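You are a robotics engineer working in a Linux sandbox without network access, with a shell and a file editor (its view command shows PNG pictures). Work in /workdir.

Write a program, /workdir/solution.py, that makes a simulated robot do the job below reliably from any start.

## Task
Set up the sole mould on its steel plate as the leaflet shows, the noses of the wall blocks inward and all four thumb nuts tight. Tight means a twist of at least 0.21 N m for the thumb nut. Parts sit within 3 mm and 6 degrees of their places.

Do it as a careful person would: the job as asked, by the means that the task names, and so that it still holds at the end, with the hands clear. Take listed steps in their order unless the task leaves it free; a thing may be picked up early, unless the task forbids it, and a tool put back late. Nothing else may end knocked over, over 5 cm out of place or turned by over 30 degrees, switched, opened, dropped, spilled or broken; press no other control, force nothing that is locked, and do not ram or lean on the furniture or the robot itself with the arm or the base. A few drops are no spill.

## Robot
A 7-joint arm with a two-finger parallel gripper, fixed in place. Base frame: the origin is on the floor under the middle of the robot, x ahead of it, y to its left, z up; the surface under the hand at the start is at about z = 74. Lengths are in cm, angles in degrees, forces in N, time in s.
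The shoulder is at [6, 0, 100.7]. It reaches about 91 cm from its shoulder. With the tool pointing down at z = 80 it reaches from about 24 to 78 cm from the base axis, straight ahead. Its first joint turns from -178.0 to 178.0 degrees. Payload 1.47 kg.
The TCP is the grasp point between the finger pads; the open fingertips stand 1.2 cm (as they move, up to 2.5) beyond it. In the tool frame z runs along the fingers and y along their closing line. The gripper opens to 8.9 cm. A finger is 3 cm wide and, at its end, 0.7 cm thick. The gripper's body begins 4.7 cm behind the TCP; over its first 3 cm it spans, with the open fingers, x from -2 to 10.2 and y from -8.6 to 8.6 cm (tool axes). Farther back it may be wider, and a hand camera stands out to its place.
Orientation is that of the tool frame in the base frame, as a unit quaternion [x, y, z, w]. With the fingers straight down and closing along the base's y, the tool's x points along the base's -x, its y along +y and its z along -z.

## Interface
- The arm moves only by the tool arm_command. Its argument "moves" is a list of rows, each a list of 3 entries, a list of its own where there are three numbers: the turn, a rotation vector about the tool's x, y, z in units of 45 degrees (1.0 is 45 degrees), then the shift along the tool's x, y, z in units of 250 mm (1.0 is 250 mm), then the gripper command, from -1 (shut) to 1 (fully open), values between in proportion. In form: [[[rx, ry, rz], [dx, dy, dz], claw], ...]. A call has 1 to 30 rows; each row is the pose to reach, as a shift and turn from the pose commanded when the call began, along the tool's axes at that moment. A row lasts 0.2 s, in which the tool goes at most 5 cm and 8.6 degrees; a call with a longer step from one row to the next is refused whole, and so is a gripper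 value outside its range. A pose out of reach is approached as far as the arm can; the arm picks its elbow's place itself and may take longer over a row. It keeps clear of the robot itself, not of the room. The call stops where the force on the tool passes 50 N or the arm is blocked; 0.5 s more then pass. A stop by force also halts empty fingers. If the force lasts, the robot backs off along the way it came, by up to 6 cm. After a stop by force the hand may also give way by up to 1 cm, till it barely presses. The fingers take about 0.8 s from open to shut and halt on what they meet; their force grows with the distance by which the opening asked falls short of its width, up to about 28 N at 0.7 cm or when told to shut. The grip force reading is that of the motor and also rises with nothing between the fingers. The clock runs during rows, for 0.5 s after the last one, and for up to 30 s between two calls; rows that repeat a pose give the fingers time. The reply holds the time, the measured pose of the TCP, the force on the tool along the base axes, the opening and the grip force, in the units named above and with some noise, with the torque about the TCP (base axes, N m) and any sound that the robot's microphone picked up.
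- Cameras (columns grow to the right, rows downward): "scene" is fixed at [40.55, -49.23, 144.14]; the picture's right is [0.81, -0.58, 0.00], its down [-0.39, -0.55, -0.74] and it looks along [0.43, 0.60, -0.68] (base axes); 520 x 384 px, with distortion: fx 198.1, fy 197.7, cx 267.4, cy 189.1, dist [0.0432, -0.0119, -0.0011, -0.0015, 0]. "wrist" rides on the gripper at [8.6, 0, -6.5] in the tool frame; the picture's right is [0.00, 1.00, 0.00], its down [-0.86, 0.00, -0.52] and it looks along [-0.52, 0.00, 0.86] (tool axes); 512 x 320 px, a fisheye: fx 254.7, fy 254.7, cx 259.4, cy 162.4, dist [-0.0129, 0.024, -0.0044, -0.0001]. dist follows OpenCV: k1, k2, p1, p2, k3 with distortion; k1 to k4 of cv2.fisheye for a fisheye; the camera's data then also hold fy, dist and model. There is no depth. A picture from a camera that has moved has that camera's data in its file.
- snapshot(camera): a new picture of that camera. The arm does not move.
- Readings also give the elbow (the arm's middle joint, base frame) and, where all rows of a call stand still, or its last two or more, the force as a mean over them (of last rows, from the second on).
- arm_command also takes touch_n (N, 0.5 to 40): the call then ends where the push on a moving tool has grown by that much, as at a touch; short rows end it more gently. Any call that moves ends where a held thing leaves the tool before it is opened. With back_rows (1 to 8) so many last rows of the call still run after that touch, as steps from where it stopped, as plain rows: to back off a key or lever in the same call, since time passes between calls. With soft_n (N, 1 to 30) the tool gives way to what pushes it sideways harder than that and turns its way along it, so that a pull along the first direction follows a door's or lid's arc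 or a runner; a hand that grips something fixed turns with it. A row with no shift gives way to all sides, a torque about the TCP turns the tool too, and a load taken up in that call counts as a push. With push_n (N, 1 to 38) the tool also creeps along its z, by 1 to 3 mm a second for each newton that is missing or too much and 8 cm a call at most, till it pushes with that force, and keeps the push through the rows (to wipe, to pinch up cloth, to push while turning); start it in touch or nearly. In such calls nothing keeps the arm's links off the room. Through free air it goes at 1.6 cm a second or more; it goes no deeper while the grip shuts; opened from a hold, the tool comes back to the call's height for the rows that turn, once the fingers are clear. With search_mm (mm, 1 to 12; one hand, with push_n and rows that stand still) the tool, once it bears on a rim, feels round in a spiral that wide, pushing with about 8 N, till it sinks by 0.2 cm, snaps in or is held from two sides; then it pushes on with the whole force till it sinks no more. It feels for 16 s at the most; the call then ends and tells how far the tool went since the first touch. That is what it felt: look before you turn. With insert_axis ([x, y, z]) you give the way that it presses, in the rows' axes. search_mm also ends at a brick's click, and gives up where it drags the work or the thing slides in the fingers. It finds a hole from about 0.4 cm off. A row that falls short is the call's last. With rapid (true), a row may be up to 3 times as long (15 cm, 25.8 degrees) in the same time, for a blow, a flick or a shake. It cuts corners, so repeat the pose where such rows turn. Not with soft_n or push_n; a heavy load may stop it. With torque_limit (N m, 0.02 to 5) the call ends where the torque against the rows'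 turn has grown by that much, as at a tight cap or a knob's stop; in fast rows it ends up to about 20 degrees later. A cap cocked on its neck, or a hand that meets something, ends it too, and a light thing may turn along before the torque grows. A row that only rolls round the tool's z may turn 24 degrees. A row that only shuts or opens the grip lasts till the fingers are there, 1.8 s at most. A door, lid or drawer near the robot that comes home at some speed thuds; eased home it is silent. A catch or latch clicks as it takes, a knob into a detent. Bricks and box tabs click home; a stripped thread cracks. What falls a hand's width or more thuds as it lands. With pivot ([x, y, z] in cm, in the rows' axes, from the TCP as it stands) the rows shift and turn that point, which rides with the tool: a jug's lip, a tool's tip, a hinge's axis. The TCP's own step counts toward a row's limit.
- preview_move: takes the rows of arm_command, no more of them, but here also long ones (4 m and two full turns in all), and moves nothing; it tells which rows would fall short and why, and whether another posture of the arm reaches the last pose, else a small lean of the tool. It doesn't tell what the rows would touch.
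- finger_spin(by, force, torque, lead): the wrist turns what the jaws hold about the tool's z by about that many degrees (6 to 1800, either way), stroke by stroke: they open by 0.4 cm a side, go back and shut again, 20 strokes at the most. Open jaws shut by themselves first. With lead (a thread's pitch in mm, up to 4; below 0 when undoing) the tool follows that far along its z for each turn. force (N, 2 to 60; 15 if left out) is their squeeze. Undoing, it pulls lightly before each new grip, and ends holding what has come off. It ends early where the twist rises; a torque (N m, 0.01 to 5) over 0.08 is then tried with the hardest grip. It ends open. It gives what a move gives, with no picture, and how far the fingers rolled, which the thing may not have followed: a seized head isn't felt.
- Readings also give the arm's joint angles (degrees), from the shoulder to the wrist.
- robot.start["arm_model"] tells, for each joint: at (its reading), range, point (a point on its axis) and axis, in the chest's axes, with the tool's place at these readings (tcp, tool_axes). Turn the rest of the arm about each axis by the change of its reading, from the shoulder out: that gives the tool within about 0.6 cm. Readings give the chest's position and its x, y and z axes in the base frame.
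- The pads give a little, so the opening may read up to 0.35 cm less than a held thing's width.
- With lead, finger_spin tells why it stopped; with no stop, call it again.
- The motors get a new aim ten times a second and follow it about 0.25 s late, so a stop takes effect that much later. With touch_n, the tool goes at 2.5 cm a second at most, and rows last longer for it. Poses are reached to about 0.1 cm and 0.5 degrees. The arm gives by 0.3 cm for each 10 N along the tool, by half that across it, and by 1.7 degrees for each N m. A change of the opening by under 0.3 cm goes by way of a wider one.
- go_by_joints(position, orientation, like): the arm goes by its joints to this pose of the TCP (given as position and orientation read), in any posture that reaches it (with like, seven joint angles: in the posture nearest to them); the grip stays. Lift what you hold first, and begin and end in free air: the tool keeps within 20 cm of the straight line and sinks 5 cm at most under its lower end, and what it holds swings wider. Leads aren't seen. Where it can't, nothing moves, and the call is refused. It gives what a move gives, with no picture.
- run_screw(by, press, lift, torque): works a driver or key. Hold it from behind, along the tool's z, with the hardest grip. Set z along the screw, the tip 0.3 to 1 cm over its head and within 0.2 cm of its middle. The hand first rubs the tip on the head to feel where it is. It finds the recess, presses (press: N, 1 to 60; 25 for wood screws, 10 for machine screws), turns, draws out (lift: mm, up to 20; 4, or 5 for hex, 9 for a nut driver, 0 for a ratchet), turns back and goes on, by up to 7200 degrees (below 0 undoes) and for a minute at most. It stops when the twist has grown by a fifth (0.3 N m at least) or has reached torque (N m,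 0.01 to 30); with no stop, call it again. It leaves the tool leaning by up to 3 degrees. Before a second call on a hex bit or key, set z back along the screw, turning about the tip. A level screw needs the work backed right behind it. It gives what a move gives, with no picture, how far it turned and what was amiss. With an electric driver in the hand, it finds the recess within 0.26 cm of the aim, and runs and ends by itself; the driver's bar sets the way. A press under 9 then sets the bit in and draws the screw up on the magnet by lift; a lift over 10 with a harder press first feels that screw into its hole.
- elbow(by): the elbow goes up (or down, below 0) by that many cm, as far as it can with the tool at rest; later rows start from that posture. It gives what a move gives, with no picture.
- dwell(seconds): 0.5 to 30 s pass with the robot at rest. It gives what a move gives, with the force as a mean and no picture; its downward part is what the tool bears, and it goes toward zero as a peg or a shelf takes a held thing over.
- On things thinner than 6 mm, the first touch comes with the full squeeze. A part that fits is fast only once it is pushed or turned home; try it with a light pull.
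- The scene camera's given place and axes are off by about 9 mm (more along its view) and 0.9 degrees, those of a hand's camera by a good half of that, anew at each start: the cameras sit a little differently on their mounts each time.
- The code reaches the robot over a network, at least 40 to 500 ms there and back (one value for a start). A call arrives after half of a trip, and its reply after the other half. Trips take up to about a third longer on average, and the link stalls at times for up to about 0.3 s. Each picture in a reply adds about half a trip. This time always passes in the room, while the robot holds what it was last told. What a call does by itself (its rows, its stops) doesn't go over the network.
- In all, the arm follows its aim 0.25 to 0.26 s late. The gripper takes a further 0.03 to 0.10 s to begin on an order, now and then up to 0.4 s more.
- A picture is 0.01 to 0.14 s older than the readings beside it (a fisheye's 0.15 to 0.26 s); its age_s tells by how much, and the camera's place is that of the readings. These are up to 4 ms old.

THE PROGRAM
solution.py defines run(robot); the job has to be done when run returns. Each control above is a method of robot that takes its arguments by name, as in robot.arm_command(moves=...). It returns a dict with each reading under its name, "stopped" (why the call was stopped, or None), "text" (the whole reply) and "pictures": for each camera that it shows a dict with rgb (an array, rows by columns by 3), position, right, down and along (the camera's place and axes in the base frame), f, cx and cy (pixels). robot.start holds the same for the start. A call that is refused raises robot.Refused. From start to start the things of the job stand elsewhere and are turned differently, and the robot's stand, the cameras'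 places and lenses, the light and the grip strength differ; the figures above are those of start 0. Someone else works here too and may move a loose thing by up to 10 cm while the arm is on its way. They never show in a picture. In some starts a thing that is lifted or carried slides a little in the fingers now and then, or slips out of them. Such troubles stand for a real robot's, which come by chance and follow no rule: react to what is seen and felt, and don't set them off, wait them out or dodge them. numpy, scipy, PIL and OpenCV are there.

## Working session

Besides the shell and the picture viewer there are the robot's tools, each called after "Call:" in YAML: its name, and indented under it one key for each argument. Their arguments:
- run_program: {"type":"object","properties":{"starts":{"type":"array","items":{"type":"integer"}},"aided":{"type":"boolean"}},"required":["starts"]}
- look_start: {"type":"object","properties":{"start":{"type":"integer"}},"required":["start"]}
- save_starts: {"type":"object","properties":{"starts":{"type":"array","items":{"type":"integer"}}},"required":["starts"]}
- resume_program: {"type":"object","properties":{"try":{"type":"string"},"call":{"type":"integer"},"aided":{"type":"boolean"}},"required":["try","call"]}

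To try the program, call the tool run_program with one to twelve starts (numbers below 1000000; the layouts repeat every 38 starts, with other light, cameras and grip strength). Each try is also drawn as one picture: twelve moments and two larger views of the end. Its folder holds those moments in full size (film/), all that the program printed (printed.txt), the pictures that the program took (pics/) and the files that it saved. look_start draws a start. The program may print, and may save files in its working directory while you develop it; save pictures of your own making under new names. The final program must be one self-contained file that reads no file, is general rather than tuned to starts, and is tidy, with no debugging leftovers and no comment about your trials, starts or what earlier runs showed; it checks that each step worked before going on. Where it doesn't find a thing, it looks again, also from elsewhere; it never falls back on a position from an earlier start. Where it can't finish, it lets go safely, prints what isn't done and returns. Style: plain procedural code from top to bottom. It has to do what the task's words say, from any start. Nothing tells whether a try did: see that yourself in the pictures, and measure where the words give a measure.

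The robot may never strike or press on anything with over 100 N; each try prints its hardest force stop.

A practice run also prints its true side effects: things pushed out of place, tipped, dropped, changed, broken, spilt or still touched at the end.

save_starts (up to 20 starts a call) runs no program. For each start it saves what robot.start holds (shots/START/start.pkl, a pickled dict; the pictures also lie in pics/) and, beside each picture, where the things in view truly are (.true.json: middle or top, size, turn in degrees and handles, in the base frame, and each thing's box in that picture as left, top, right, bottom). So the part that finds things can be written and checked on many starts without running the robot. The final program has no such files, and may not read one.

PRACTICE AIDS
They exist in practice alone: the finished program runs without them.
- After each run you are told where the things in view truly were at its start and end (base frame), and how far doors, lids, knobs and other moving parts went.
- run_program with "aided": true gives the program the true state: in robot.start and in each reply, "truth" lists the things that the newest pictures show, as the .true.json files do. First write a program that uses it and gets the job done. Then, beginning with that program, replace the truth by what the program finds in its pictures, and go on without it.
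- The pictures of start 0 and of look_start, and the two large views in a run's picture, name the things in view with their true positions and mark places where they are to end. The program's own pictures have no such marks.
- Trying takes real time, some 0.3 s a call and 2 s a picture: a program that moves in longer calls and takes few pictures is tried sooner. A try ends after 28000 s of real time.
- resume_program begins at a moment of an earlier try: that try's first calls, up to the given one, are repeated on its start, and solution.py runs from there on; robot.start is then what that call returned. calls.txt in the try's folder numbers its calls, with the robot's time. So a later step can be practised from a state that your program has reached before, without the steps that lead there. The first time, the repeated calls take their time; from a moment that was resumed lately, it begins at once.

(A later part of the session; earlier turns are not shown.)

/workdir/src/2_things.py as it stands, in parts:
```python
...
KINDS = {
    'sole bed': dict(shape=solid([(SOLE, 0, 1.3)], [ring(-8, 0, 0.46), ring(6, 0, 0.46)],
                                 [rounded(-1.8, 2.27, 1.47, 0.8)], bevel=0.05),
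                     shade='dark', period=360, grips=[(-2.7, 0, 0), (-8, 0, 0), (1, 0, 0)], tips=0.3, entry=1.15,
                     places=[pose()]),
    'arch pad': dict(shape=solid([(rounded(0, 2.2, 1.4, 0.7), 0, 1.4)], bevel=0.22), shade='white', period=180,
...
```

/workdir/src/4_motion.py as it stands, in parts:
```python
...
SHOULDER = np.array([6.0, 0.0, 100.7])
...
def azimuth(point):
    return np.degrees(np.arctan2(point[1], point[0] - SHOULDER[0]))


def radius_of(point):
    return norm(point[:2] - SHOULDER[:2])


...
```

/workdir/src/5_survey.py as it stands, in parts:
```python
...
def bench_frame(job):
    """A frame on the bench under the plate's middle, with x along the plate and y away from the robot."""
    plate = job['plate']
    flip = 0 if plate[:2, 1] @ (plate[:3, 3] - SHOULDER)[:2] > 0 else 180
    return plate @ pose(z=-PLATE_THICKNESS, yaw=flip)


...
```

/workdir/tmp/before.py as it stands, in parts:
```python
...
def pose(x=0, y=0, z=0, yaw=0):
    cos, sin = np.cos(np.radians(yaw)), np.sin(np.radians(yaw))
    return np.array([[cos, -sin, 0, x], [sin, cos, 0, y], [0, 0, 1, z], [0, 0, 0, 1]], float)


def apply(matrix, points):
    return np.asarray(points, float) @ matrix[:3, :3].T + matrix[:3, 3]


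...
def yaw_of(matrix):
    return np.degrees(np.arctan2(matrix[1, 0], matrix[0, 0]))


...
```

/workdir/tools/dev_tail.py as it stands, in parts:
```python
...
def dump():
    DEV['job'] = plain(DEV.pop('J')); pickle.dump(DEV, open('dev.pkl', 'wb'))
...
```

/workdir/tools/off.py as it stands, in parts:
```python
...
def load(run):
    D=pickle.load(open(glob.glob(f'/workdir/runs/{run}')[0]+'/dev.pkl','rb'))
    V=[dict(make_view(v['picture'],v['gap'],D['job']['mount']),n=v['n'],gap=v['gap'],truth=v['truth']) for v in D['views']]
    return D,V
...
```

```bash
cd /workdir && grep -v untwine runs/028_start33/log.txt | cut -c1-260 | tail -40; echo; grep -v untwine runs/028_start36/log.txt | cut -c1-260 | tail -22; cat tools/off.py; cat tools/far.py
```

```text
   ANYHOW sole bed [ 35.7  24.9  75.3  69.2 166.1   0.9] tilt 1 0.78 0.93 13
   FOUND sole bed [35.7 24.9 74.6] tilt 0 0.94 60 
sole bed [35.7 24.9 74. ] r 38.7 tilt 0 ((-2.7, 0, 0), 180, 0, 0, 0) 0.3 direct 60
   measure [-0.05  0.    0.25] [0.82] 65 
   measure [-0.01 -0.02 -0.22] [0.91] 67 
   at grasp [ 0.05 -0.   -0.07  0.11 -0.04  0.02] None
   held [-0.14  0.02  0.08 -0.11  0.04 -0.01] 0.89 71 5.57 5.21 
   hold 0.89 [-0.03  0.18] 0.98 76 5.57 
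   hover [-0.03  0.01  1.41 -0.15  0.06 -0.23]
   down [-0.01  0.    0.69 -0.21 -0.09 -0.23] [-0.5, -0.7, -2.0] 80
   search [ 0.   -0.13 -0.02 -0.12 -2.05  0.13] [0.2, -0.3, 0.9] 81 stopped in row 3: it sank and bears again, or is held from two sides; the commanded pose is now the measured one
   placed [ 0.03 -0.05  0.13 -0.   -0.85 -0.32] 0.89 84 
arch pad [18.2 40.5 74. ] r 42.3 tilt 0 ((0, 0, 0), 180, 0, 0, 0) 0.1 direct 84
   measure [-0.01 -0.03 -3.59] [0.79] 88 
   measure [-0.01 -0.01  0.9 ] [0.68] 90 
   at grasp [ 0.03  0.04 -0.1   0.08  0.14 -0.09] None
   held [-0.08  0.    0.08 -0.22 -0.05  0.25] 0.78 97 2.8 2.73 
   hold 0.32 [-0.13  0.35] 0.62 101 2.8 
   hover [ 0.04 -0.    0.93 -0.16  0.2   0.17]
   down [ 0.05 -0.    0.67  0.18 -0.02  0.02] [-0.5, -1.4, 0.3] 105
   search [-0.01 -0.09 -0.02  0.32 -0.33 -0.6 ] [-1.0, -0.2, 0.7] 106 stopped in row 3: it sank and bears again, or is held from two sides; the commanded pose is now the measured one
   placed [ 0.04 -0.08  0.13  0.08  0.1   0.3 ] 1.0 109 
heel pad [25.2 60.9 74. ] r 63.8 tilt 0 ((-1.5, 0, 90), 180, 0, 0, 0) 0.8 direct 109
   measure [0.01 0.03 0.13] [0.84] 113 
   measure [-0.01  0.01 -0.12] [0.72] 115 
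   at grasp [ 0.13  0.05 -0.01  0.04  0.25  0.09] None
   held [0.05 0.03 0.03 0.13 0.19 0.3 ] 0.66 122 4.47 4.49 
   hold 0.42 [-0.12  0.33] 0.66 126 4.47 
   hover [ 0.05 -0.08  2.58 -0.03  0.22 -0.09]
   down [ 0.05  0.02  0.   -0.   -0.04 -0.09] [-1.1, -2.7, 3.4] 130
   placed [ 0.02  0.12  0.14 -0.13  0.12  0.04] 0.83 133 
LOOSE [('toe p', 0.79, 0.96), ('red w', 0.76, 0.98), ('red w', 0.79, 0.94), ('blue ', 0.73, 1.0), ('thumb', 0.73, 0.92), ('thumb', 0.72, 0.93), ('slott', 0.74, 0.88), ('blue ', 0.77, 0.85), ('thumb', 0.72, 0.9), ('green', 0.67, 0.95), ('thumb', 0.73, 0.86), ('
LOOSE [('red w', 0.76, 0.97), ('thumb', 0.76, 0.95), ('red w', 0.75, 0.95), ('blue ', 0.7, 0.99), ('slott', 0.78, 0.88), ('toe p', 0.81, 0.83), ('green', 0.68, 0.98), ('blue ', 0.74, 0.88), ('thumb', 0.67, 0.89), ('green', 0.64, 0.93), ('thumb', 0.71, 0.83), (
Traceback (most recent call last):
  File "solution.py", line 1475, in run
    part = fit_part(job, name, job['plate'] @ place)
  File "solution.py", line 1444, in fit_part
    raise GiveUp(f'the {name} cannot be gripped where it lies' if parts else f'no {name} was found')
<run_path>.GiveUp: the toe pad cannot be gripped where it lies
Stopped: the toe pad cannot be gripped where it lies. Not fitted: toe pad, red wall block, red wall block, blue wall block, blue wall block, green wall block, green wall block, slotted cover, slotted cover, thumb nut, thumb nut, thumb nut, thumb nut.

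   hold 0.68 [ 0.38 -5.45] 1.0 86 2.8 
   hover [-0.28 -0.01  1.01 -0.14  0.1   0.17]
   down [-0.26  0.04  0.01 -0.02  0.4   0.28] [-0.3, -0.1, 2.1] 90
   placed [-0.07  0.    0.11 -0.11  1.26 -0.02] 0.98 93 
heel pad [25.2 66.9 74. ] r 69.6 tilt 0 ((-1.5, 0, 90), 180, 0, 0, 0) 0.0 direct 93
   measure [ 0.01  0.12 -1.18] [0.79] 97 
   measure [0.03 0.01 0.15] [0.69] 99 
   at grasp [ 0.07 -0.03  0.16  0.08  0.09 -0.2 ] None
   held [ 0.05  0.05  0.11 -0.24 -0.1  -0.04] 0.63 104 4.49 4.49 
   hold 0.49 [-0.16  0.47] 0.7 108 4.49 
   hover [ 0.03  0.06  2.62  0.25 -0.01 -0.02]
   down [-0.04  0.06  0.   -0.01 -0.03 -0.12] [-0.7, -2.1, 3.2] 112
   placed [-0.01  0.08  0.19 -0.24  0.25  0.  ] 0.83 115 
LOOSE [('red w', 0.8, 0.98), ('toe p', 0.78, 0.96), ('thumb', 0.77, 0.97), ('thumb', 0.76, 0.97), ('red w', 0.78, 0.93), ('blue ', 0.73, 0.98), ('blue ', 0.71, 0.99), ('slott', 0.83, 0.84), ('thumb', 0.74, 0.92), ('thumb', 0.71, 0.95), ('slott', 0.71, 0.92), (
LOOSE [('toe p', 0.79, 0.95), ('blue ', 0.74, 0.98), ('thumb', 0.72, 0.97), ('red w', 0.71, 0.99), ('thumb', 0.73, 0.94), ('thumb', 0.72, 0.96), ('red w', 0.77, 0.88), ('green', 0.7, 0.96), ('slott', 0.74, 0.89), ('slott', 0.7, 0.9), ('blue ', 0.66, 0.95), ('g
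Traceback (most recent call last):
  File "solution.py", line 1475, in run
    part = fit_part(job, name, job['plate'] @ place)
  File "solution.py", line 1444, in fit_part
    raise GiveUp(f'the {name} cannot be gripped where it lies' if parts else f'no {name} was found')
<run_path>.GiveUp: the toe pad cannot be gripped where it lies
Stopped: the toe pad cannot be gripped where it lies. Not fitted: toe pad, red wall block, red wall block, blue wall block, blue wall block, green wall block, green wall block, slotted cover, slotted cover, thumb nut, thumb nut, thumb nut, thumb nut.
import glob,pickle,time,sys
exec(''.join(open(f).read() for f in sorted(glob.glob('/workdir/src/[1-7]*.py'))))
DEV=dict(n=0)
np.set_printoptions(suppress=True,linewidth=200)
def load(run):
    D=pickle.load(open(glob.glob(f'/workdir/runs/{run}')[0]+'/dev.pkl','rb'))
    V=[dict(make_view(v['picture'],v['gap'],D['job']['mount']),n=v['n'],gap=v['gap'],truth=v['truth']) for v in D['views']]
    return D,V
def draw(view,items=(),sc=2,crop=None):
    im=cv2.resize(view['lens']['rgb'][:,:,::-1],None,fx=sc,fy=sc,interpolation=cv2.INTER_CUBIC)
    for shape,P in items:
        ch=visible_edges(shape,apply(inv(P),view['camera'][:3,3])); uv=project(view,apply(P,shape['points'][ch]))
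        uv=uv[sample(view['clear'],*uv.T)>.5]
        for q in (uv+.5)*sc-.5: cv2.circle(im,tuple(np.int32(q*16)),10,(255,0,255),-1,cv2.LINE_AA,4)
    if crop: im=im[int(crop[1]*sc):int(crop[3]*sc),int(crop[0]*sc):int(crop[2]*sc)].copy()
    cv2.putText(im,str(view.get('n')),(5,20),0,0.6,(0,255,255),2)
    return im
def sheet(ims,nc=2):
    ims=list(ims)
    while len(ims)%nc: ims.append(ims[0]*0)
    cv2.imwrite('/workdir/tmp/a.png',np.vstack([np.hstack(ims[i:i+nc]) for i in range(0,len(ims),nc)]))

_map_bench = map_bench
def map_bench(job):
    _map_bench(job)
    far = max(job['to do'][-4:], key=lambda s: radius_of((job['plate'] @ s[1])[:3, 3]))
    job['to do'][:] = [s for s in job['to do'][-6:-4] if s[1][1, 3] == far[1][1, 3]] + [far]
def tool_for(job, target):
    return leaned_into_reach(target @ inv(job['held']), target[:3, 3], DEV.get('limit', FULL_SPAN + 0.2))
_tighten = tighten
def tighten(job, target):
    part = dict(name='thumb nut', pose=target)
    t0 = time.time(); first = int(np.random.default_rng().integers(3))
    for k in range(12):
        held = job['held']; start = job['tool']
        ok = _tighten(job, target)
        print('FAR', DEV.get('limit'), ok, 'lean', round(tilt_of(start), 1), np.round(job['reading']['joint angles']))
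        if not ok or time.time() - t0 > 1900: return ok
        for _ in range(6):
            r = note(job, job['robot'].finger_spin(by=-1800, lead=-1.25))
            print('   undo', r['fingers rolled'], r['finger_gap'], r['stopped'], round(job['tool'][2, 3] - start[2, 3], 2))
            if r['finger_gap'] < 3.2 and 'room' not in (r['stopped'] or ''): break
        job['opening'] = 0
        straight(job, raised(job['tool'], 3))
        untwine(job)
        job['held'] = held
        DEV['limit'] = [64.7, 64.0, 63.2][(k + first) % 3]
        if not lower_into(job, part, target): raise SystemError('not lowered')
```

View /workdir/runs/028_start33/film.png

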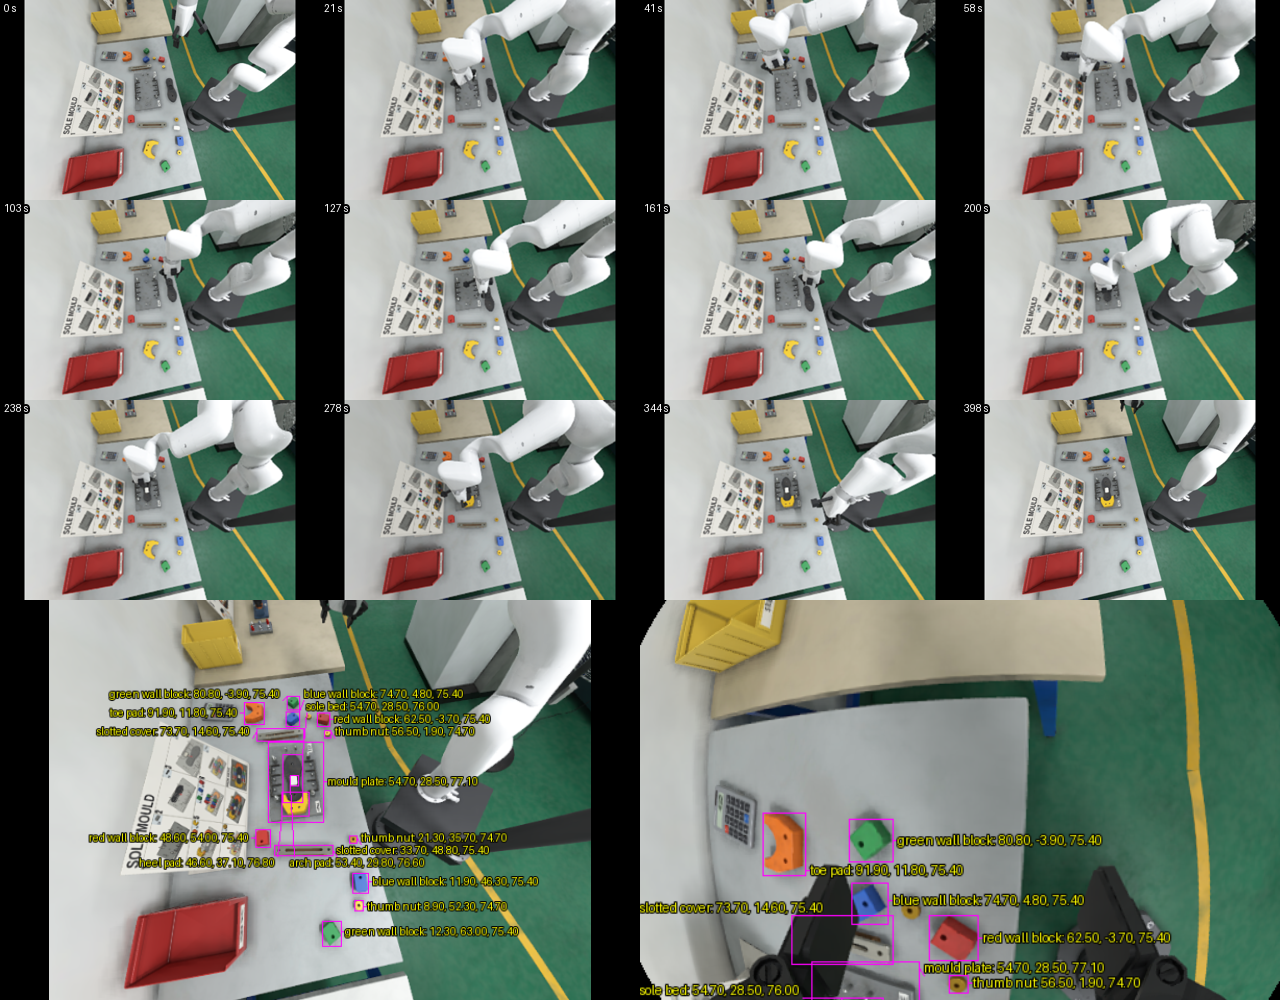

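```bash
cd /workdir && ls shots | tr '\n' ' '; ls shots/0 shots/0/pics; python3 - <<'E'
import json,glob
print(json.dumps(json.load(open(glob.glob('/workdir/shots/0/pics/*scene.true.json')[0])))[:1500])
E
ls tools tmp | head -120
```

```text
0 1 10 11 12 13 14 15 16 17 18 19 2 3 4 5 6 7 8 9 shots/0:
pics
start.pkl

shots/0/pics:
000_scene.json
000_scene.png
000_scene.true.json
000_wrist.json
000_wrist.png
000_wrist.true.json
{"time_s": 0.0, "things": [{"name": "mould plate", "centre": [48.6, 42.0, 77.1], "size": [34.0, 20.0, 6.2], "yaw": -40.0, "tilt": 0, "foot_top_z": [74.0, 80.2], "box": [130, 170, 212, 204]}, {"name": "sole bed", "centre": [36.6, 22.9, 74.6], "size": [22.2, 7.5, 1.3], "yaw": 127.0, "tilt": 0, "foot_top_z": [74.0, 75.3], "box": [135, 212, 183, 233]}, {"name": "arch pad", "centre": [12.9, 71.2, 74.7], "size": [4.4, 2.8, 1.4], "yaw": 124.0, "tilt": 0, "foot_top_z": [74.0, 75.4], "box": [79, 181, 90, 186]}, {"name": "heel pad", "centre": [28.9, 70.9, 75.4], "size": [7.7, 9.8, 2.8], "yaw": 55.0, "tilt": 0, "foot_top_z": [74.0, 76.8], "box": [109, 166, 134, 178]}, {"name": "toe pad", "centre": [66.4, -9.2, 75.4], "size": [7.7, 9.8, 2.8], "yaw": -129.0, "tilt": 0, "foot_top_z": [74.0, 76.8], "box": [245, 228, 269, 249]}, {"name": "red wall block", "centre": [70.1, 15.8, 75.4], "size": [4.0, 5.3, 2.8], "yaw": -171.0, "tilt": 0, "foot_top_z": [74.0, 76.8], "box": [229, 193, 242, 205]}, {"name": "blue wall block", "centre": [78.5, 8.2, 75.4], "size": [4.0, 5.4, 2.8], "yaw": 171.0, "tilt": 0, "foot_top_z": [74.0, 76.8], "box": [252, 195, 263, 208]}, {"name": "green wall block", "centre": [54.3, 4.2, 75.4], "size": [4.0, 4.6, 2.8], "yaw": 92.0, "tilt": 0, "foot_top_z": [74.0, 76.8], "box": [207, 223, 222, 238]}, {"name": "slotted cover", "centre": [58.5, 21.0, 75.4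], "size": [20.8, 3.2, 0.8], "yaw": 46.0, "tilt": 0, "foot_top_z": [75.0, 75.8], "box": [196, 187, 218, 220]}, {"name": "red w
tmp:
R.pkl
a.png
b.png
ba.py
before.py
bench
bench.out
bench.py
cal3.npy
cases.pkl
e.py
e1.py
e2.py
e3.py
f.py
mkbench.py
o.py
p.py
p2.py
platemove.py
prof.py
scene0.png
scene1.png
spins.py
t.py
t1.py
t10.py
t11.py
t12.py
t13.py
t14.py
t15.py
t16.py
t17.py
t18.py
t2.py
t20.py
t21.py
t22.py
t23.py
t24.py
t25.py
t26.py
t27.py
t3.py
t30.py
t31.py
t32.py
t33.py
t34.py
t35.py
t4.py
t5.py
t6.py
t7.py
t8.py
t9.py
v1.py
wrist0.png
wrist1.png

tools:
base.py
cont.py
core.py
dev_tail.py
droptest.py
dsum.py
ed.py
exp.sh
far.py
flip.py
half.py
inject.py
log.py
mont.py
off.py
pics.py
show.py
twist.py
twist2.py
vis.py
```

```bash
cd /workdir && for s in 34 35 37; do echo == $s; grep -v 'untwine\|measure\|at grasp\|hover\|held\|hold \|down \|FIND\|spun' runs/028_start$s/log.txt | cut -c1-170; done
```

```text
== 34
PLATE [46.6 22.5 75.4  0.   0.  20. ] 0.3924681
PLATE [56.1 44.1 75.4  0.   0.  -4. ] 0.39967525
PLATE [ 52.8 -12.8  75.4   0.    0.  -88. ] 0.77488333
PLATE [ 51.61 -12.85  75.38   0.     0.   -87.7 ] 0.6828211 [np.float64(0.82), np.float64(0.69)] [ 0.11  0.34 -0.12 -0.48  0.38 -0.42]
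LOOSE [('toe p', 0.83, 0.92), ('red w', 0.76, 0.98), ('sole ', 0.76, 0.96), ('heel ', 0.81, 0.87), ('red w', 0.73, 0.96), ('blue ', 0.71, 0.98), ('green', 0.7, 0.99), ('t
sole bed [ 32.7 -10.5  74. ] r 28.7 tilt 0 ((-2.7, 0, 0), 0, 0, 0, 0) 0.3 direct 85
   ANYHOW sole bed [  30.4   -2.7   75.3 -137.4 -116.2   -0.4] tilt 0 0.76 0.94 13
   FOUND sole bed [30.4 -2.7 74.6] tilt 0 0.94 104 
sole bed [30.4 -2.7 74. ] r 24.6 tilt 0 ((-2.7, 0, 0), 180, 0, 0, 0) 0.2 direct 104
   placed [ 0.   -0.04  0.12  0.14 -0.73 -0.13] 0.95 126 
arch pad [37.8 25.9 74. ] r 41.0 tilt 0 ((0, 0, 0), 0, 0, 0, 0) 0.1 direct 126
   ANYHOW arch pad [49.5 10.5 74.  -0.5  0.1 31.1] tilt 0 0.59 0.88 9
   FOUND arch pad [49.5 10.5 74.7] tilt 0 0.88 157 
arch pad [49.5 10.5 74. ] r 44.7 tilt 0 ((0, 0, 0), 180, 0, 0, 0) 1.7 direct 157
   placed [-0.03 -0.05  0.12  0.22  0.54  0.2 ] 1.0 177 
heel pad [57.8 33.3 74. ] r 61.6 tilt 0 ((-1.5, 0, 90), 180, 0, 0, 0) 10.6 direct 177
   placed [ 0.01 -0.07  0.07  0.34 -0.45 -0.13] 0.78 202 
toe pad [ 59.5 -51.3  74. ] r 74.1 tilt 0 ((1.5, 0, 90), 0, 6, 0, 0) 2.8 direct 202
   placed [-0.1  -0.05  0.17 -0.12  0.62  0.44] 0.89 227 
red wall block [ 35.4 -28.7  74. ] r 41.1 tilt 0 ((0, 0, 90), 0, 0, 0, 0) 0.2 direct 227
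   placed [0.05 0.1  0.02 1.04 0.54 0.45] 0.99 250 
red wall block [59.9 19.1 74. ] r 57.2 tilt 0 ((0, 0, 90), 0, 0, 0, 0) 0.8 direct 250
   placed [ 0.08  0.05 -0.04  0.53 -0.18 -0.66] 0.98 273 
blue wall block [ 34.  -52.9  74. ] r 59.8 tilt 0 ((0, 0, 90), 0, 0, 0, 0) 0.1 direct 273
   placed [ 0.04 -0.02  0.04  0.61  0.04  0.17] 0.96 296 
blue wall block [64.2 11.  74. ] r 59.2 tilt 0 ((0, 0, 90), 180, 0, 0, 0) 1.0 direct 296
   placed [ 0.13 -0.06  0.02 -0.95  0.54  0.25] 0.95 322 
green wall block [ 36.6 -60.4  74. ] r 67.7 tilt 0 ((0, 0, 90), 0, 0, 0, 0) 0.1 direct 322
   placed [-0.04  0.06  0.02  0.27  0.46  0.14] 0.93 346 
green wall block [32.1 32.8 74. ] r 42.0 tilt 0 ((0, 0, 90), 0, 0, 0, 0) 0.4 direct 346
   placed [ 0.07  0.01  0.01  1.41 -0.05 -0.11] 0.96 368 
slotted cover [ 49.9 -36.3  75. ] r 57.0 tilt 0 ((0, 0, 0), 180, 0, 0, 0) 0.1 direct 368
   placed [-0.01  0.04  0.    2.33  0.22  0.45] 0.91 390 
slotted cover [44.8 13.9 75. ] r 41.2 tilt 0 ((0, 0, 0), 180, 0, 0, 0) 0.0 direct 390
   placed [-0.03  0.04 -0.03  2.99  0.38  0.32] 0.89 410 
thumb nut [50.4 23.5 74. ] r 50.3 tilt 0 ((0, 0, 120), 180, 0, 0, 0) 0.0 direct 410
   spin 430 4.0 mean force: [0.05, -0.09, 0.08] / fingers rolled: 1080.0 / strokes: 7
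   spin 432 4.0 mean force: [-0.08, -0.23, -0.26] / fingers rolled: 900.0 / strokes: 6
   spin 434 3.89 mean force: [-0.01, 0.03, -0.17] / fingers rolled: 183.0 / strokes: 4 / stopped: the twist at the wrist rose to the torque asked for
   spin 435 4.07 mean force: [0.07, -0.05, -0.2] / fingers rolled: 1.0 / strokes: 2 / stopped: the twist at the wrist rose to the torque asked for
   placed [ 0.01 -0.02 -0.05  0.82  0.44  0.  ] 0.98 438 
thumb nut [ 28.7 -25.6  74. ] r 34.2 tilt 0 ((0, 0, 45), 180, 0, 0, 0) 0.0 direct 438
   spin 456 4.04 mean force: [0.08, -0.11, 0.13] / fingers rolled: 1070.0 / strokes: 7
   spin 458 3.92 mean force: [-0.09, 0.09, -0.04] / fingers rolled: 900.0 / strokes: 6
   spin 460 3.89 mean force: [-0.08, -0.01, -0.14] / fingers rolled: 364.0 / strokes: 5 / stopped: the twist at the wrist rose to the torque asked for
   spin 461 3.89 mean force: [-0.1, -0.09, -0.28] / fingers rolled: 40.0 / strokes: 2
   placed [ 0.02 -0.    0.02  0.38  0.75 -0.  ] 0.92 464 
thumb nut [28.9 11.5 74. ] r 25.6 tilt 0 ((0, 0, 120), 180, 0, 0, 0) 0.0 direct 464
   spin 483 4.0 mean force: [-0.01, 0.02, 0.05] / fingers rolled: 1040.0 / strokes: 7
   spin 485 3.91 mean force: [0.07, -0.01, 0.06] / fingers rolled: 900.0 / strokes: 6
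   spin 487 4.03 mean force: [0.23, -0.07, 0.08] / fingers rolled: 248.0 / strokes: 4 / stopped: the twist at the wrist rose to the torque asked for
   spin 488 3.91 mean force: [-0.27, 0.13, 0.19] / fingers rolled: 1.0 / strokes: 2 / stopped: the twist at the wrist rose to the torque asked for
   placed [ 0.01 -0.02 -0.02  1.36  0.79  0.  ] 0.94 491 
thumb nut [ 26.2 -47.7  74. ] r 51.8 tilt 0 ((0, 0, 15), 180, 0, 0, 0) 0.0 direct 491
   spin 513 4.11 mean force: [-0.01, 0.17, -0.07] / fingers rolled: 1060.0 / strokes: 7
   spin 515 3.92 mean force: [-0.06, -0.03, -0.04] / fingers rolled: 900.0 / strokes: 6
   spin 517 4.01 mean force: [0.02, 0.29, 0.15] / fingers rolled: 228.0 / strokes: 4 / stopped: the twist at the wrist rose to the torque asked for
   spin 518 3.89 mean force: [-0.15, 0.03, 0.08] / fingers rolled: 1.0 / strokes: 2 / stopped: the twist at the wrist rose to the torque asked for
   placed [-0.02 -0.03 -0.04  0.7  -1.04 -0.  ] 0.98 521 
The mould is set up and its four thumb nuts are tight.
== 35
PLATE [ 48.9  39.6  75.4   0.    0.  -48. ] 0.8948549
PLATE [ 49.1   38.81  75.41   0.     0.   -48.59] 0.65966564 [np.float64(0.84), np.float64(0.72)] [0.28 0.27 0.69 0.24 0.09 0.22]
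LOOSE [('blue ', 0.76, 0.98), ('sole ', 0.76, 0.96), ('red w', 0.75, 0.97), ('slott', 0.75, 0.95), ('red w', 0.73, 0.97), ('toe p', 0.81, 0.87), ('green', 0.73, 0.95), ('
sole bed [29.6 30.  74. ] r 38.2 tilt 0 ((-2.7, 0, 0), 180, 0, 0, 0) 0.2 direct 41
   placed [ 0.03 -0.01 -0.03 -2.19 -0.14  0.08] 0.95 61 
arch pad [17.5 39.2 74. ] r 40.8 tilt 0 ((0, 0, 0), 180, 0, 0, 0) 0.1 direct 61
   placed [-0.    0.03  0.14 -0.05  0.04 -0.16] 1.0 82 
heel pad [29.5 69.4 74. ] r 73.2 tilt 0 ((0.9, 3.8, 32), 0, 0, 0, 0) 15.4 fetch 82
heel pad [22.7 42.2 74. ] r 45.4 tilt 0 ((-1.5, 0, 90), 180, 0, 0, 0) 0.1 direct 102
   placed [ 0.06 -0.04 -0.05  0.41 -0.75 -0.02] 0.89 125 
toe pad [83.1 22.7 74. ] r 80.4 tilt 0 ((-0.9, 3.8, -32), 180, 30, 0, 0) 17.2 fetch 125
toe pad [59.8 11.6 74. ] r 55.0 tilt 0 ((1.5, 0, 90), 180, 0, 0, 0) 0.0 direct 143
   placed [-0.02 -0.02  0.08  0.23  0.87 -0.11] 0.78 167 
red wall block [18.9 61.3 74. ] r 62.7 tilt 0 ((0, 0, 90), 0, 0, 0, 0) 0.2 direct 167
   placed [-0.    0.04  0.05  0.97  0.45 -0.15] 0.92 190 
red wall block [78.4  0.8 74. ] r 72.4 tilt 0 ((0, 0, 90), 0, 6, 0, 0) 1.8 direct 190
   ANYHOW red wall block [78.4  0.3 74.  -0.2 -0.4 44.2] tilt 0 0.77 0.95 2
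   FOUND red wall block [78.4  0.3 75.4] tilt 0 0.95 221 
red wall block [78.4  0.3 74. ] r 72.4 tilt 0 ((0, 0, 90), 180, -6, 0, 0) 9.4 direct 221
   placed [ 0.03 -0.04 -0.02 -0.37  0.44 -1.08] 0.91 245 
blue wall block [70.6  7.2 74. ] r 65.0 tilt 0 ((0, 0, 90), 180, 0, 0, 0) 0.1 direct 245
   placed [ 0.06 -0.09  0.08 -1.46 -0.13 -0.25] 0.98 265 
blue wall block [10.7 50.6 74. ] r 50.9 tilt 0 ((0, 0, 90), 180, 0, 0, 0) 0.1 direct 265
   placed [ 0.06 -0.14 -0.17 -1.45  0.19 -0.71] 0.96 288 
green wall block [56.8  2.  74. ] r 50.8 tilt 0 ((0, 0, 90), 180, 0, 0, 0) 0.2 direct 288
   ANYHOW green wall block [ 56.8   2.1  74.1   0.7  -0.2 -15.4] tilt 1 0.72 0.94 1
   FOUND green wall block [56.8  2.1 75.4] tilt 0 0.87 316 
green wall block [ 3.3 71.2 74. ] r 71.3 tilt 0 ((0, 0, 90), 0, 0, 0, 0) 0.5 direct 316
   placed [ 0.07 -0.03  0.04  0.78 -0.25  0.22] 0.89 340 
green wall block [56.8  2.1 74. ] r 50.9 tilt 0 ((0, 0, 90), 0, 0, 0, 0) 7.4 direct 340
   placed [-0.01  0.01  0.01  1.16 -0.34 -0.94] 0.93 364 
slotted cover [68.5 25.4 75. ] r 67.5 tilt 0 ((0, 0, 0), 180, 0, 0, 0) 0.1 direct 364
   placed [-0.05 -0.08 -0.12 -1.82  0.37 -0.31] 0.94 384 
slotted cover [31.2 58.3 75. ] r 63.5 tilt 0 ((0, 0, 0), 180, 0, 0, 0) 0.1 direct 384
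   placed [-0.14 -0.08 -0.08 -0.28  0.52 -0.16] 0.97 406 
LOOSE [('thumb', 0.75, 0.92), ('thumb', 0.7, 0.92), ('thumb', 0.63, 0.97)] MISSING {'thumb nut': 1}
   ANYHOW thumb nut [  45.3   48.1   78.6 -109.8    2.1  -67.2] tilt 79 0.34 0.5 8
   ANYHOW thumb nut [14.8 68.5 73.9 -0.1  0.9 22.6] tilt 1 0.57 0.98 7
   ANYHOW thumb nut [14.8 68.5 73.9 -2.9  0.4 32.5] tilt 3 0.57 0.93 7
   ANYHOW thumb nut [ 41.9  51.   79.8  45.6 129.3 103.3] tilt 74 0.29 0.37 8
   ANYHOW thumb nut [ 36.8  51.   78.   18.9  52.1 -48.7] tilt 54 0.32 0.75 1
   ANYHOW thumb nut [ 45.3  48.2  78.8 -57.5  82.4   9.8] tilt 80 0.34 0.5 1
   ANYHOW thumb nut [ 22.1   9.3  78.3 -54.  118.8  37.9] tilt 54 0.6 0.83 8
   ANYHOW thumb nut [ 73.8  29.3  75.8 -76.3  47.1 -34.8] tilt 88 0.19 0.91 7
   ANYHOW thumb nut [ 106.1    8.5   82.6   -5.4 -155.4  -16.2] tilt 26 0.31 0.38 12
   ANYHOW thumb nut [ 47.7 -11.   74.2  62.3   3.1 -86.8] tilt 56 0.6 0.72 11
   ANYHOW thumb nut [14.8 68.5 74.  -0.9 -1.4 80.6] tilt 2 0.78 0.86 9
   FOUND thumb nut [14.8 68.5 74.8] tilt 0 0.86 444 
thumb nut [46.  19.9 74. ] r 44.7 tilt 0 ((0, 0, 60), 180, 0, 0, 0) 0.0 direct 444
   spin 464 4.04 mean force: [0.22, -0.38, -0.04] / fingers rolled: 1080.0 / strokes: 7
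   spin 466 4.04 mean force: [0.05, -0.06, -0.29] / fingers rolled: 900.0 / strokes: 6
   spin 468 4.04 mean force: [-0.03, -0.13, -0.1] / fingers rolled: 212.0 / strokes: 4 / stopped: the twist at the wrist rose to the torque asked for
   spin 469 4.04 mean force: [-0.06, -0.13, 0.12] / fingers rolled: 1.0 / strokes: 2 / stopped: the twist at the wrist rose to the torque asked for
   placed [-0.04 -0.04 -0.02  0.84  0.16 -0.  ] 0.92 472 
thumb nut [50.7  6.7 74. ] r 45.2 tilt 0 ((0, 0, 45), 180, 0, 0, 0) 0.0 direct 472
   spin 490 3.98 mean force: [-0.11, -0.04, 0.05] / fingers rolled: 1080.0 / strokes: 7
   spin 492 4.0 mean force: [0.0, 0.06, -0.03] / fingers rolled: 900.0 / strokes: 6
   spin 494 4.0 mean force: [0.22, 0.07, -0.06] / fingers rolled: 363.0 / strokes: 5 / stopped: the twist at the wrist rose to the torque asked for
   spin 495 3.92 mean force: [0.02, 0.15, 0.1] / fingers rolled: 1.0 / strokes: 2 / stopped: the twist at the wrist rose to the torque asked for
   placed [-0.04  0.02 -0.04  0.56 -0.87 -0.  ] 0.84 498 
thumb nut [14.8 68.5 74. ] r 69.1 tilt 0 ((0, 0, 90), 180, 0, 0, 0) 0.0 direct 498
   spin 520 3.9 mean force: [0.3, 0.05, -0.14] / fingers rolled: 1080.0 / strokes: 7
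   spin 522 3.99 mean force: [0.15, -0.06, -0.24] / fingers rolled: 900.0 / strokes: 6
   spin 524 4.05 mean force: [0.27, 0.38, -0.1] / fingers rolled: 184.0 / strokes: 4 / stopped: the twist at the wrist rose to the torque asked for
   spin 525 3.91 mean force: [0.33, 0.13, 0.03] / fingers rolled: 1.0 / strokes: 2 / stopped: the twist at the wrist rose to the torque asked for
   placed [-0.01 -0.03 -0.04  0.47 -0.09  0.  ] 0.9 528 
thumb nut [ 1.1 55.2 74. ] r 55.5 tilt 0 ((0, 0, 135), 180, 0, 0, 0) 0.0 direct 528
   spin 547 4.21 mean force: [0.02, 0.0, -0.29] / fingers rolled: 1100.0 / strokes: 7
   spin 549 4.21 mean force: [-0.15, -0.05, 0.02] / fingers rolled: 900.0 / strokes: 6
   spin 551 4.21 mean force: [0.14, -0.01, 0.11] / fingers rolled: 165.0 / strokes: 3 / stopped: the twist at the wrist rose to the torque asked for
   spin 552 3.89 mean force: [-0.1, 0.11, -0.11] / fingers rolled: 1.0 / strokes: 2 / stopped: the twist at the wrist rose to the torque asked for
   placed [ 0.03  0.04  0.05  0.3   1.12 -0.  ] 0.98 555 
The mould is set up and its four thumb nuts are tight.
== 37
PLATE [ 49.8  33.6  75.4   0.    0.  -32. ] 0.5481809
PLATE [ 48.47  33.02  75.43   0.     0.   -33.36] 0.7582283 [np.float64(0.79), np.float64(0.62)] [ 0.1   0.8   0.61 -0.59  0.02 -0.5 ]
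LOOSE [('toe p', 0.79, 0.93), ('red w', 0.75, 0.96), ('blue ', 0.75, 0.95), ('red w', 0.78, 0.91), ('sole ', 0.75, 0.93), ('heel ', 0.79, 0.85), ('arch ', 0.78, 0.85), ('
sole bed [35.4 19.5 74. ] r 35.2 tilt 0 ((-2.7, 0, 0), 0, 0, 0, 0) 0.3 direct 41
   placed [-0.06 -0.09 -0.03  0.84 -0.66 -0.  ] 0.89 61 
arch pad [ 2.3 51.7 74. ] r 51.8 tilt 0 ((0, 0, 0), 180, 0, 0, 0) 0.1 direct 61
   search [ 0.23 -0.16  0.67  1.11 -0.2  -0.35] [2.7, 9.2, 7.0] 80 
   SLIPPED [-1.4 -0.1  3. ] 82 None
   ANYHOW arch pad [ 47.1  34.1  76.4  -9.1 -22.9 146.7] tilt 18 0.8 0.94 9
   ANYHOW arch pad [ 47.   34.1  76.4  -6.5 -21.1 146.6] tilt 16 0.82 0.95 13
   FOUND arch pad [46.9 33.9 77. ] tilt 16 0.95 103 
arch pad [47.  34.1 76.4] r 53.4 tilt 16 ((0, 0, 90), 0, -18, 0, 0) 13.3 fetch 103
arch pad [47.2 12.9 74. ] r 43.2 tilt 0 ((0, 0, 0), 180, 0, 0, 0) 0.2 direct 122
   placed [ 0.06 -0.16  0.18  0.4   0.3  -0.23] 1.0 145 
heel pad [27.3 58.5 74. ] r 62.3 tilt 0 ((-1.5, 0, 90), 180, 0, 0, 0) 0.0 direct 145
   placed [ 0.05  0.06  0.02  0.76 -1.05 -0.01] 0.81 167 
toe pad [82.7 -1.4 74. ] r 76.7 tilt 0 ((-0.9, -3.8, 32), 180, 18, 0, 0) 16.5 fetch 167
toe pad [72.3 -3.6 74. ] r 66.4 tilt 0 ((1.5, 0, 90), 180, 0, 0, 0) 0.0 direct 188
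   placed [-0.09 -0.03 -0.03  0.68  0.57 -0.06] 0.8 209 
red wall block [52.2  3.  74. ] r 46.3 tilt 0 ((0, 0, 90), 0, 0, 0, 0) 0.1 direct 209
   placed [-0.04 -0.03  0.05  0.48  0.41  0.43] 0.94 232 
red wall block [20.8 67.5 74. ] r 69.1 tilt 0 ((0, 0, 90), 0, 0, 0, 0) 6.8 direct 232
   placed [ 0.07  0.05  0.03  1.14  0.15 -0.17] 0.99 257 
blue wall block [71. 10. 74.] r 65.8 tilt 0 ((0, 0, 90), 0, 0, 0, 0) 0.2 direct 257
   placed [-0.04  0.08  0.06  0.15  0.29 -1.33] 0.92 280 
blue wall block [12.5 55.3 74. ] r 55.7 tilt 0 ((0, 0, 90), 180, 0, 0, 0) 0.1 direct 280
   placed [ 0.04 -0.06  0.01 -1.04  0.74  0.66] 0.95 305 
green wall block [65.3  0.7 74. ] r 59.3 tilt 0 ((0, 0, 90), 0, 0, 0, 0) 0.0 direct 305
   placed [-0.08 -0.05  0.08 -1.09 -0.14 -0.34] 0.85 327 
green wall block [21.6 41.8 74. ] r 44.6 tilt 0 ((0, 0, 90), 180, -12, 0, 0) 3.1 direct 327
   placed [ 0.05 -0.07  0.    0.55  1.24  1.36] 0.9 351 
slotted cover [33.2 50.5 75. ] r 57.4 tilt 0 ((0, 0, 0), 180, 0, 0, 0) 0.1 direct 351
   placed [ 0.05  0.07 -0.02  2.42 -0.23  0.31] 0.92 373 
slotted cover [68.6 19.5 75. ] r 65.5 tilt 0 ((0, 0, 0), 180, 0, 0, 0) 0.0 direct 373
   placed [ 0.01  0.06 -0.05  1.91  0.03 -0.17] 0.88 394 
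thumb nut [20.6 32.3 74. ] r 35.5 tilt 0 ((0, 0, 90), 180, 0, 0, 0) 0.0 direct 394
   spin 414 4.15 mean force: [-0.36, 0.05, 0.09] / fingers rolled: 1090.0 / strokes: 7
   spin 416 4.15 mean force: [0.15, 0.05, -0.06] / fingers rolled: 900.0 / strokes: 6
   spin 418 4.15 mean force: [0.13, 0.29, 0.01] / fingers rolled: 183.0 / strokes: 4 / stopped: the twist at the wrist rose to the torque asked for
   spin 419 3.89 mean force: [-0.14, -0.04, -0.05] / fingers rolled: 1.0 / strokes: 2 / stopped: the twist at the wrist rose to the torque asked for
   placed [-0.03 -0.02 -0.05  0.63 -0.11  0.  ] 0.94 422 
thumb nut [54.9 -5.6 74. ] r 49.3 tilt 0 ((0, 0, 30), 180, 0, 0, 0) 0.0 direct 422
   spin 443 3.93 mean force: [-0.16, -0.02, -0.11] / fingers rolled: 1080.0 / strokes: 7
   spin 445 4.0 mean force: [-0.14, -0.14, -0.05] / fingers rolled: 900.0 / strokes: 6
   spin 447 3.94 mean force: [-0.05, -0.22, -0.05] / fingers rolled: 184.0 / strokes: 4 / stopped: the twist at the wrist rose to the torque asked for
   spin 448 3.94 mean force: [0.01, -0.11, 0.05] / fingers rolled: 1.0 / strokes: 2 / stopped: the twist at the wrist rose to the torque asked for
   placed [-0.04 -0.01  0.    0.05 -0.16  0.  ] 0.82 451 
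thumb nut [15.5 45.2 74. ] r 46.2 tilt 0 ((0, 0, 120), 180, 0, 0, 0) 0.0 direct 451
   spin 472 4.16 mean force: [0.06, -0.12, 0.0] / fingers rolled: 1050.0 / strokes: 7
   spin 474 4.16 mean force: [0.05, 0.25, -0.1] / fingers rolled: 900.0 / strokes: 6
   spin 476 4.23 mean force: [0.05, 0.13, -0.01] / fingers rolled: 248.0 / strokes: 4 / stopped: the twist at the wrist rose to the torque asked for
   spin 477 3.92 mean force: [-0.04, -0.07, 0.2] / fingers rolled: 1.0 / strokes: 2 / stopped: the twist at the wrist rose to the torque asked for
   placed [ 0.05 -0.03 -0.09  1.15  0.27 -0.  ] 0.96 480 
thumb nut [78.7 19.  74. ] r 75.1 tilt 0 ((0, 0, 45), 180, 12, 0, 0) 12.8 fetch 480
thumb nut [70.8 12.3 74. ] r 65.9 tilt 0 ((0, 0, 45), 180, 0, 0, 0) 0.0 direct 499
   spin 520 3.9 mean force: [-0.05, -0.1, -0.18] / fingers rolled: 1050.0 / strokes: 7
   spin 522 4.0 mean force: [0.04, 0.11, 0.03] / fingers rolled: 900.0 / strokes: 6
   spin 524 4.0 mean force: [-0.08, 0.43, 0.0] / fingers rolled: 408.0 / strokes: 5 / stopped: the twist at the wrist rose to the torque asked for
   spin 525 3.92 mean force: [0.08, 0.07, 0.11] / fingers rolled: 40.0 / strokes: 1
   placed [-0.01 -0.04 -0.03  0.78 -0.22  0.  ] 0.84 528 
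The mould is set up and its four thumb nuts are tight.
```

```bash
cd /workdir && cat > tmp/lay.py <<'E'
exec(open('/workdir/tools/off.py').read())
import json
L={}
for s in range(20):
    T={}
    th=[]
    for f in glob.glob(f'shots/{s}/pics/*.true.json'):
        for t in json.load(open(f))['things']:
            T[(t['name'],tuple(t['centre']))]=t
    L[s]=list(T.values())
for s in (33,34,35,36,37):
    D=pickle.load(open(f'runs/028_start{s}/dev.pkl','rb'))
    J=D['points'][min(D['points'])]
    L[s]=[dict(name='mould plate',centre=J['plate'][:3,3],yaw=yaw_of(J['plate']))]+[dict(name=p['name'],centre=p['pose'][:3,3],yaw=yaw_of(p['pose'])) for p in J['loose']]
pickle.dump(L,open('tmp/layouts.pkl','wb'))
pts=[]
for s,th in L.items():
    pl=[t for t in th if t['name']=='mould plate']
    if not pl: print(s,'no plate'); continue
    P=pose(*pl[0]['centre'][:2],75.4,pl[0]['yaw']); F=bench_frame(dict(plate=P))
    sh=apply(inv(F),SHOULDER)
    ps=[(radius_of(np.array(t['centre'])),t['name'],apply(inv(F),t['centre'])[:2]) for t in th if t['name'] in KINDS]
    pts+=[(n,*p) for _,n,p in ps]
    ps.sort(key=lambda x:-x[0])
    print(s,'shoulder',sh[:2].round(1),'az',round(azimuth(P[:3,3])),'n',len(ps),[(round(r,1),n[:5]) for r,n,p in ps[:4]], 'min', round(ps[-1][0],1))
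for n in KINDS:
    a=np.array([p[1:] for p in pts if p[0]==n]); print(n,len(a),'|x|',np.abs(a[:,0]).min().round(1),np.abs(a[:,0]).max().round(1),'y',a[:,1].min().round(1),a[:,1].max().round(1))
im=np.full((600,1200,3),255,np.uint8)
col={'sole':(0,0,0),'arch':(150,150,150),'heel':(0,200,230),'toe ':(0,120,255),'red ':(0,0,255),'blue':(255,0,0),'gree':(0,160,0),'slot':(200,0,200),'thum':(0,100,140)}
for n,x,y in pts: cv2.circle(im,(int(600+10*x),int(250-10*y)),5,col[n[:4]],-1)
cv2.rectangle(im,(430,150),(770,350),(0,0,0),1)
cv2.imwrite('tmp/a.png',im)
E
python3 tmp/lay.py
```

```text
0 shoulder [ -5.6 -59.6] az 45 n 15 [(np.float64(74.5), 'heel '), (np.float64(73.0), 'blue '), (np.float64(71.5), 'arch '), (np.float64(66.0), 'red w')] min 36.9
1 shoulder [  3.7 -62.9] az 38 n 15 [(np.float64(81.9), 'toe p'), (np.float64(72.5), 'red w'), (np.float64(72.1), 'heel '), (np.float64(69.5), 'thumb')] min 41.5
2 shoulder [ -5.6 -54.5] az 40 n 15 [(np.float64(82.6), 'red w'), (np.float64(82.5), 'toe p'), (np.float64(70.9), 'thumb'), (np.float64(68.1), 'blue ')] min 38.1
3 shoulder [  2.8 -44.9] az 8 n 15 [(np.float64(71.5), 'red w'), (np.float64(71.3), 'toe p'), (np.float64(69.7), 'blue '), (np.float64(67.7), 'thumb')] min 27.7
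4 shoulder [ -3.9 -52.5] az 1 n 15 [(np.float64(72.8), 'thumb'), (np.float64(72.4), 'red w'), (np.float64(70.7), 'green'), (np.float64(66.8), 'heel ')] min 31.9
5 shoulder [  9.5 -64.2] az 43 n 15 [(np.float64(82.6), 'toe p'), (np.float64(76.0), 'heel '), (np.float64(73.7), 'arch '), (np.float64(70.8), 'red w')] min 46.4
6 shoulder [  6.4 -58.7] az 44 n 15 [(np.float64(80.2), 'red w'), (np.float64(75.3), 'toe p'), (np.float64(69.6), 'heel '), (np.float64(64.8), 'slott')] min 39.0
7 shoulder [ -4.1 -47. ] az -10 n 15 [(np.float64(69.3), 'green'), (np.float64(67.1), 'toe p'), (np.float64(67.0), 'heel '), (np.float64(63.4), 'blue ')] min 24.7
8 shoulder [  1.1 -48.5] az 45 n 15 [(np.float64(73.5), 'thumb'), (np.float64(69.3), 'blue '), (np.float64(65.5), 'thumb'), (np.float64(64.2), 'red w')] min 32.6
9 shoulder [ -8.4 -44. ] az -11 n 15 [(np.float64(74.1), 'toe p'), (np.float64(62.3), 'heel '), (np.float64(60.7), 'red w'), (np.float64(58.7), 'slott')] min 26.1
10 shoulder [  1.2 -51.9] az 45 n 15 [(np.float64(68.9), 'toe p'), (np.float64(67.6), 'heel '), (np.float64(63.9), 'slott'), (np.float64(61.4), 'green')] min 33.0
11 shoulder [ -1.8 -59.4] az 43 n 15 [(np.float64(78.1), 'toe p'), (np.float64(73.0), 'thumb'), (np.float64(72.2), 'heel '), (np.float64(70.3), 'blue ')] min 36.9
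12 shoulder [-13.6 -51.7] az 30 n 15 [(np.float64(84.1), 'toe p'), (np.float64(84.0), 'red w'), (np.float64(68.2), 'blue '), (np.float64(65.2), 'green')] min 30.5
13 shoulder [ 16.1 -53.9] az 44 n 15 [(np.float64(82.4), 'blue '), (np.float64(76.1), 'thumb'), (np.float64(75.5), 'toe p'), (np.float64(69.6), 'blue ')] min 36.2
14 shoulder [ 16.5 -47.4] az 11 n 15 [(np.float64(71.5), 'toe p'), (np.float64(70.9), 'blue '), (np.float64(70.8), 'blue '), (np.float64(70.1), 'heel ')] min 30.9
15 shoulder [ -5.2 -55.2] az 41 n 15 [(np.float64(75.9), 'heel '), (np.float64(72.7), 'toe p'), (np.float64(66.7), 'thumb'), (np.float64(65.8), 'thumb')] min 31.8
16 shoulder [-21.9 -47. ] az -20 n 15 [(np.float64(82.7), 'toe p'), (np.float64(80.2), 'red w'), (np.float64(68.3), 'thumb'), (np.float64(68.0), 'blue ')] min 29.5
17 shoulder [-12.6 -48.7] az -20 n 15 [(np.float64(79.2), 'toe p'), (np.float64(73.9), 'red w'), (np.float64(67.3), 'blue '), (np.float64(61.8), 'blue ')] min 28.5
18 shoulder [ -5.6 -51.3] az 42 n 15 [(np.float64(78.0), 'toe p'), (np.float64(70.7), 'blue '), (np.float64(70.0), 'heel '), (np.float64(68.0), 'red w')] min 32.0
19 shoulder [ -4.7 -54.1] az 37 n 15 [(np.float64(72.5), 'thumb'), (np.float64(71.8), 'red w'), (np.float64(70.3), 'blue '), (np.float64(70.2), 'blue ')] min 34.6
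33 shoulder [-12.8 -55. ] az 30 n 16 [(np.float64(86.7), 'toe p'), (np.float64(74.9), 'green'), (np.float64(69.3), 'slott'), (np.float64(68.9), 'blue ')] min 36.6
34 shoulder [-14.7 -45.1] az -16 n 16 [(np.float64(74.1), 'toe p'), (np.float64(67.7), 'green'), (np.float64(61.6), 'heel '), (np.float64(59.8), 'blue ')] min 25.6
35 shoulder [  0.6 -58. ] az 42 n 15 [(np.float64(80.4), 'toe p'), (np.float64(73.2), 'heel '), (np.float64(72.4), 'red w'), (np.float64(71.3), 'green')] min 38.2
36 shoulder [ -3.5 -58.3] az 41 n 16 [(np.float64(84.4), 'toe p'), (np.float64(79.0), 'red w'), (np.float64(74.5), 'blue '), (np.float64(69.6), 'heel ')] min 34.1
37 shoulder [-17.3 -50.9] az 38 n 16 [(np.float64(76.7), 'toe p'), (np.float64(75.1), 'thumb'), (np.float64(69.1), 'red w'), (np.float64(65.8), 'blue ')] min 35.2
sole bed 25 |x| 0.2 11.2 y -24.1 -15.9
arch pad 25 |x| 7.8 50.0 y -26.4 13.4
heel pad 25 |x| 31.0 52.0 y -9.8 11.5
toe pad 25 |x| 25.1 47.5 y -27.8 23.6
red wall block 50 |x| 6.6 54.7 y -23.1 15.0
blue wall block 50 |x| 19.7 52.3 y -29.1 20.9
green wall block 50 |x| 18.7 54.6 y -32.9 13.5
slotted cover 50 |x| 20.9 29.2 y -13.8 10.1
thumb nut 79 |x| 9.2 52.6 y -30.7 16.1
```

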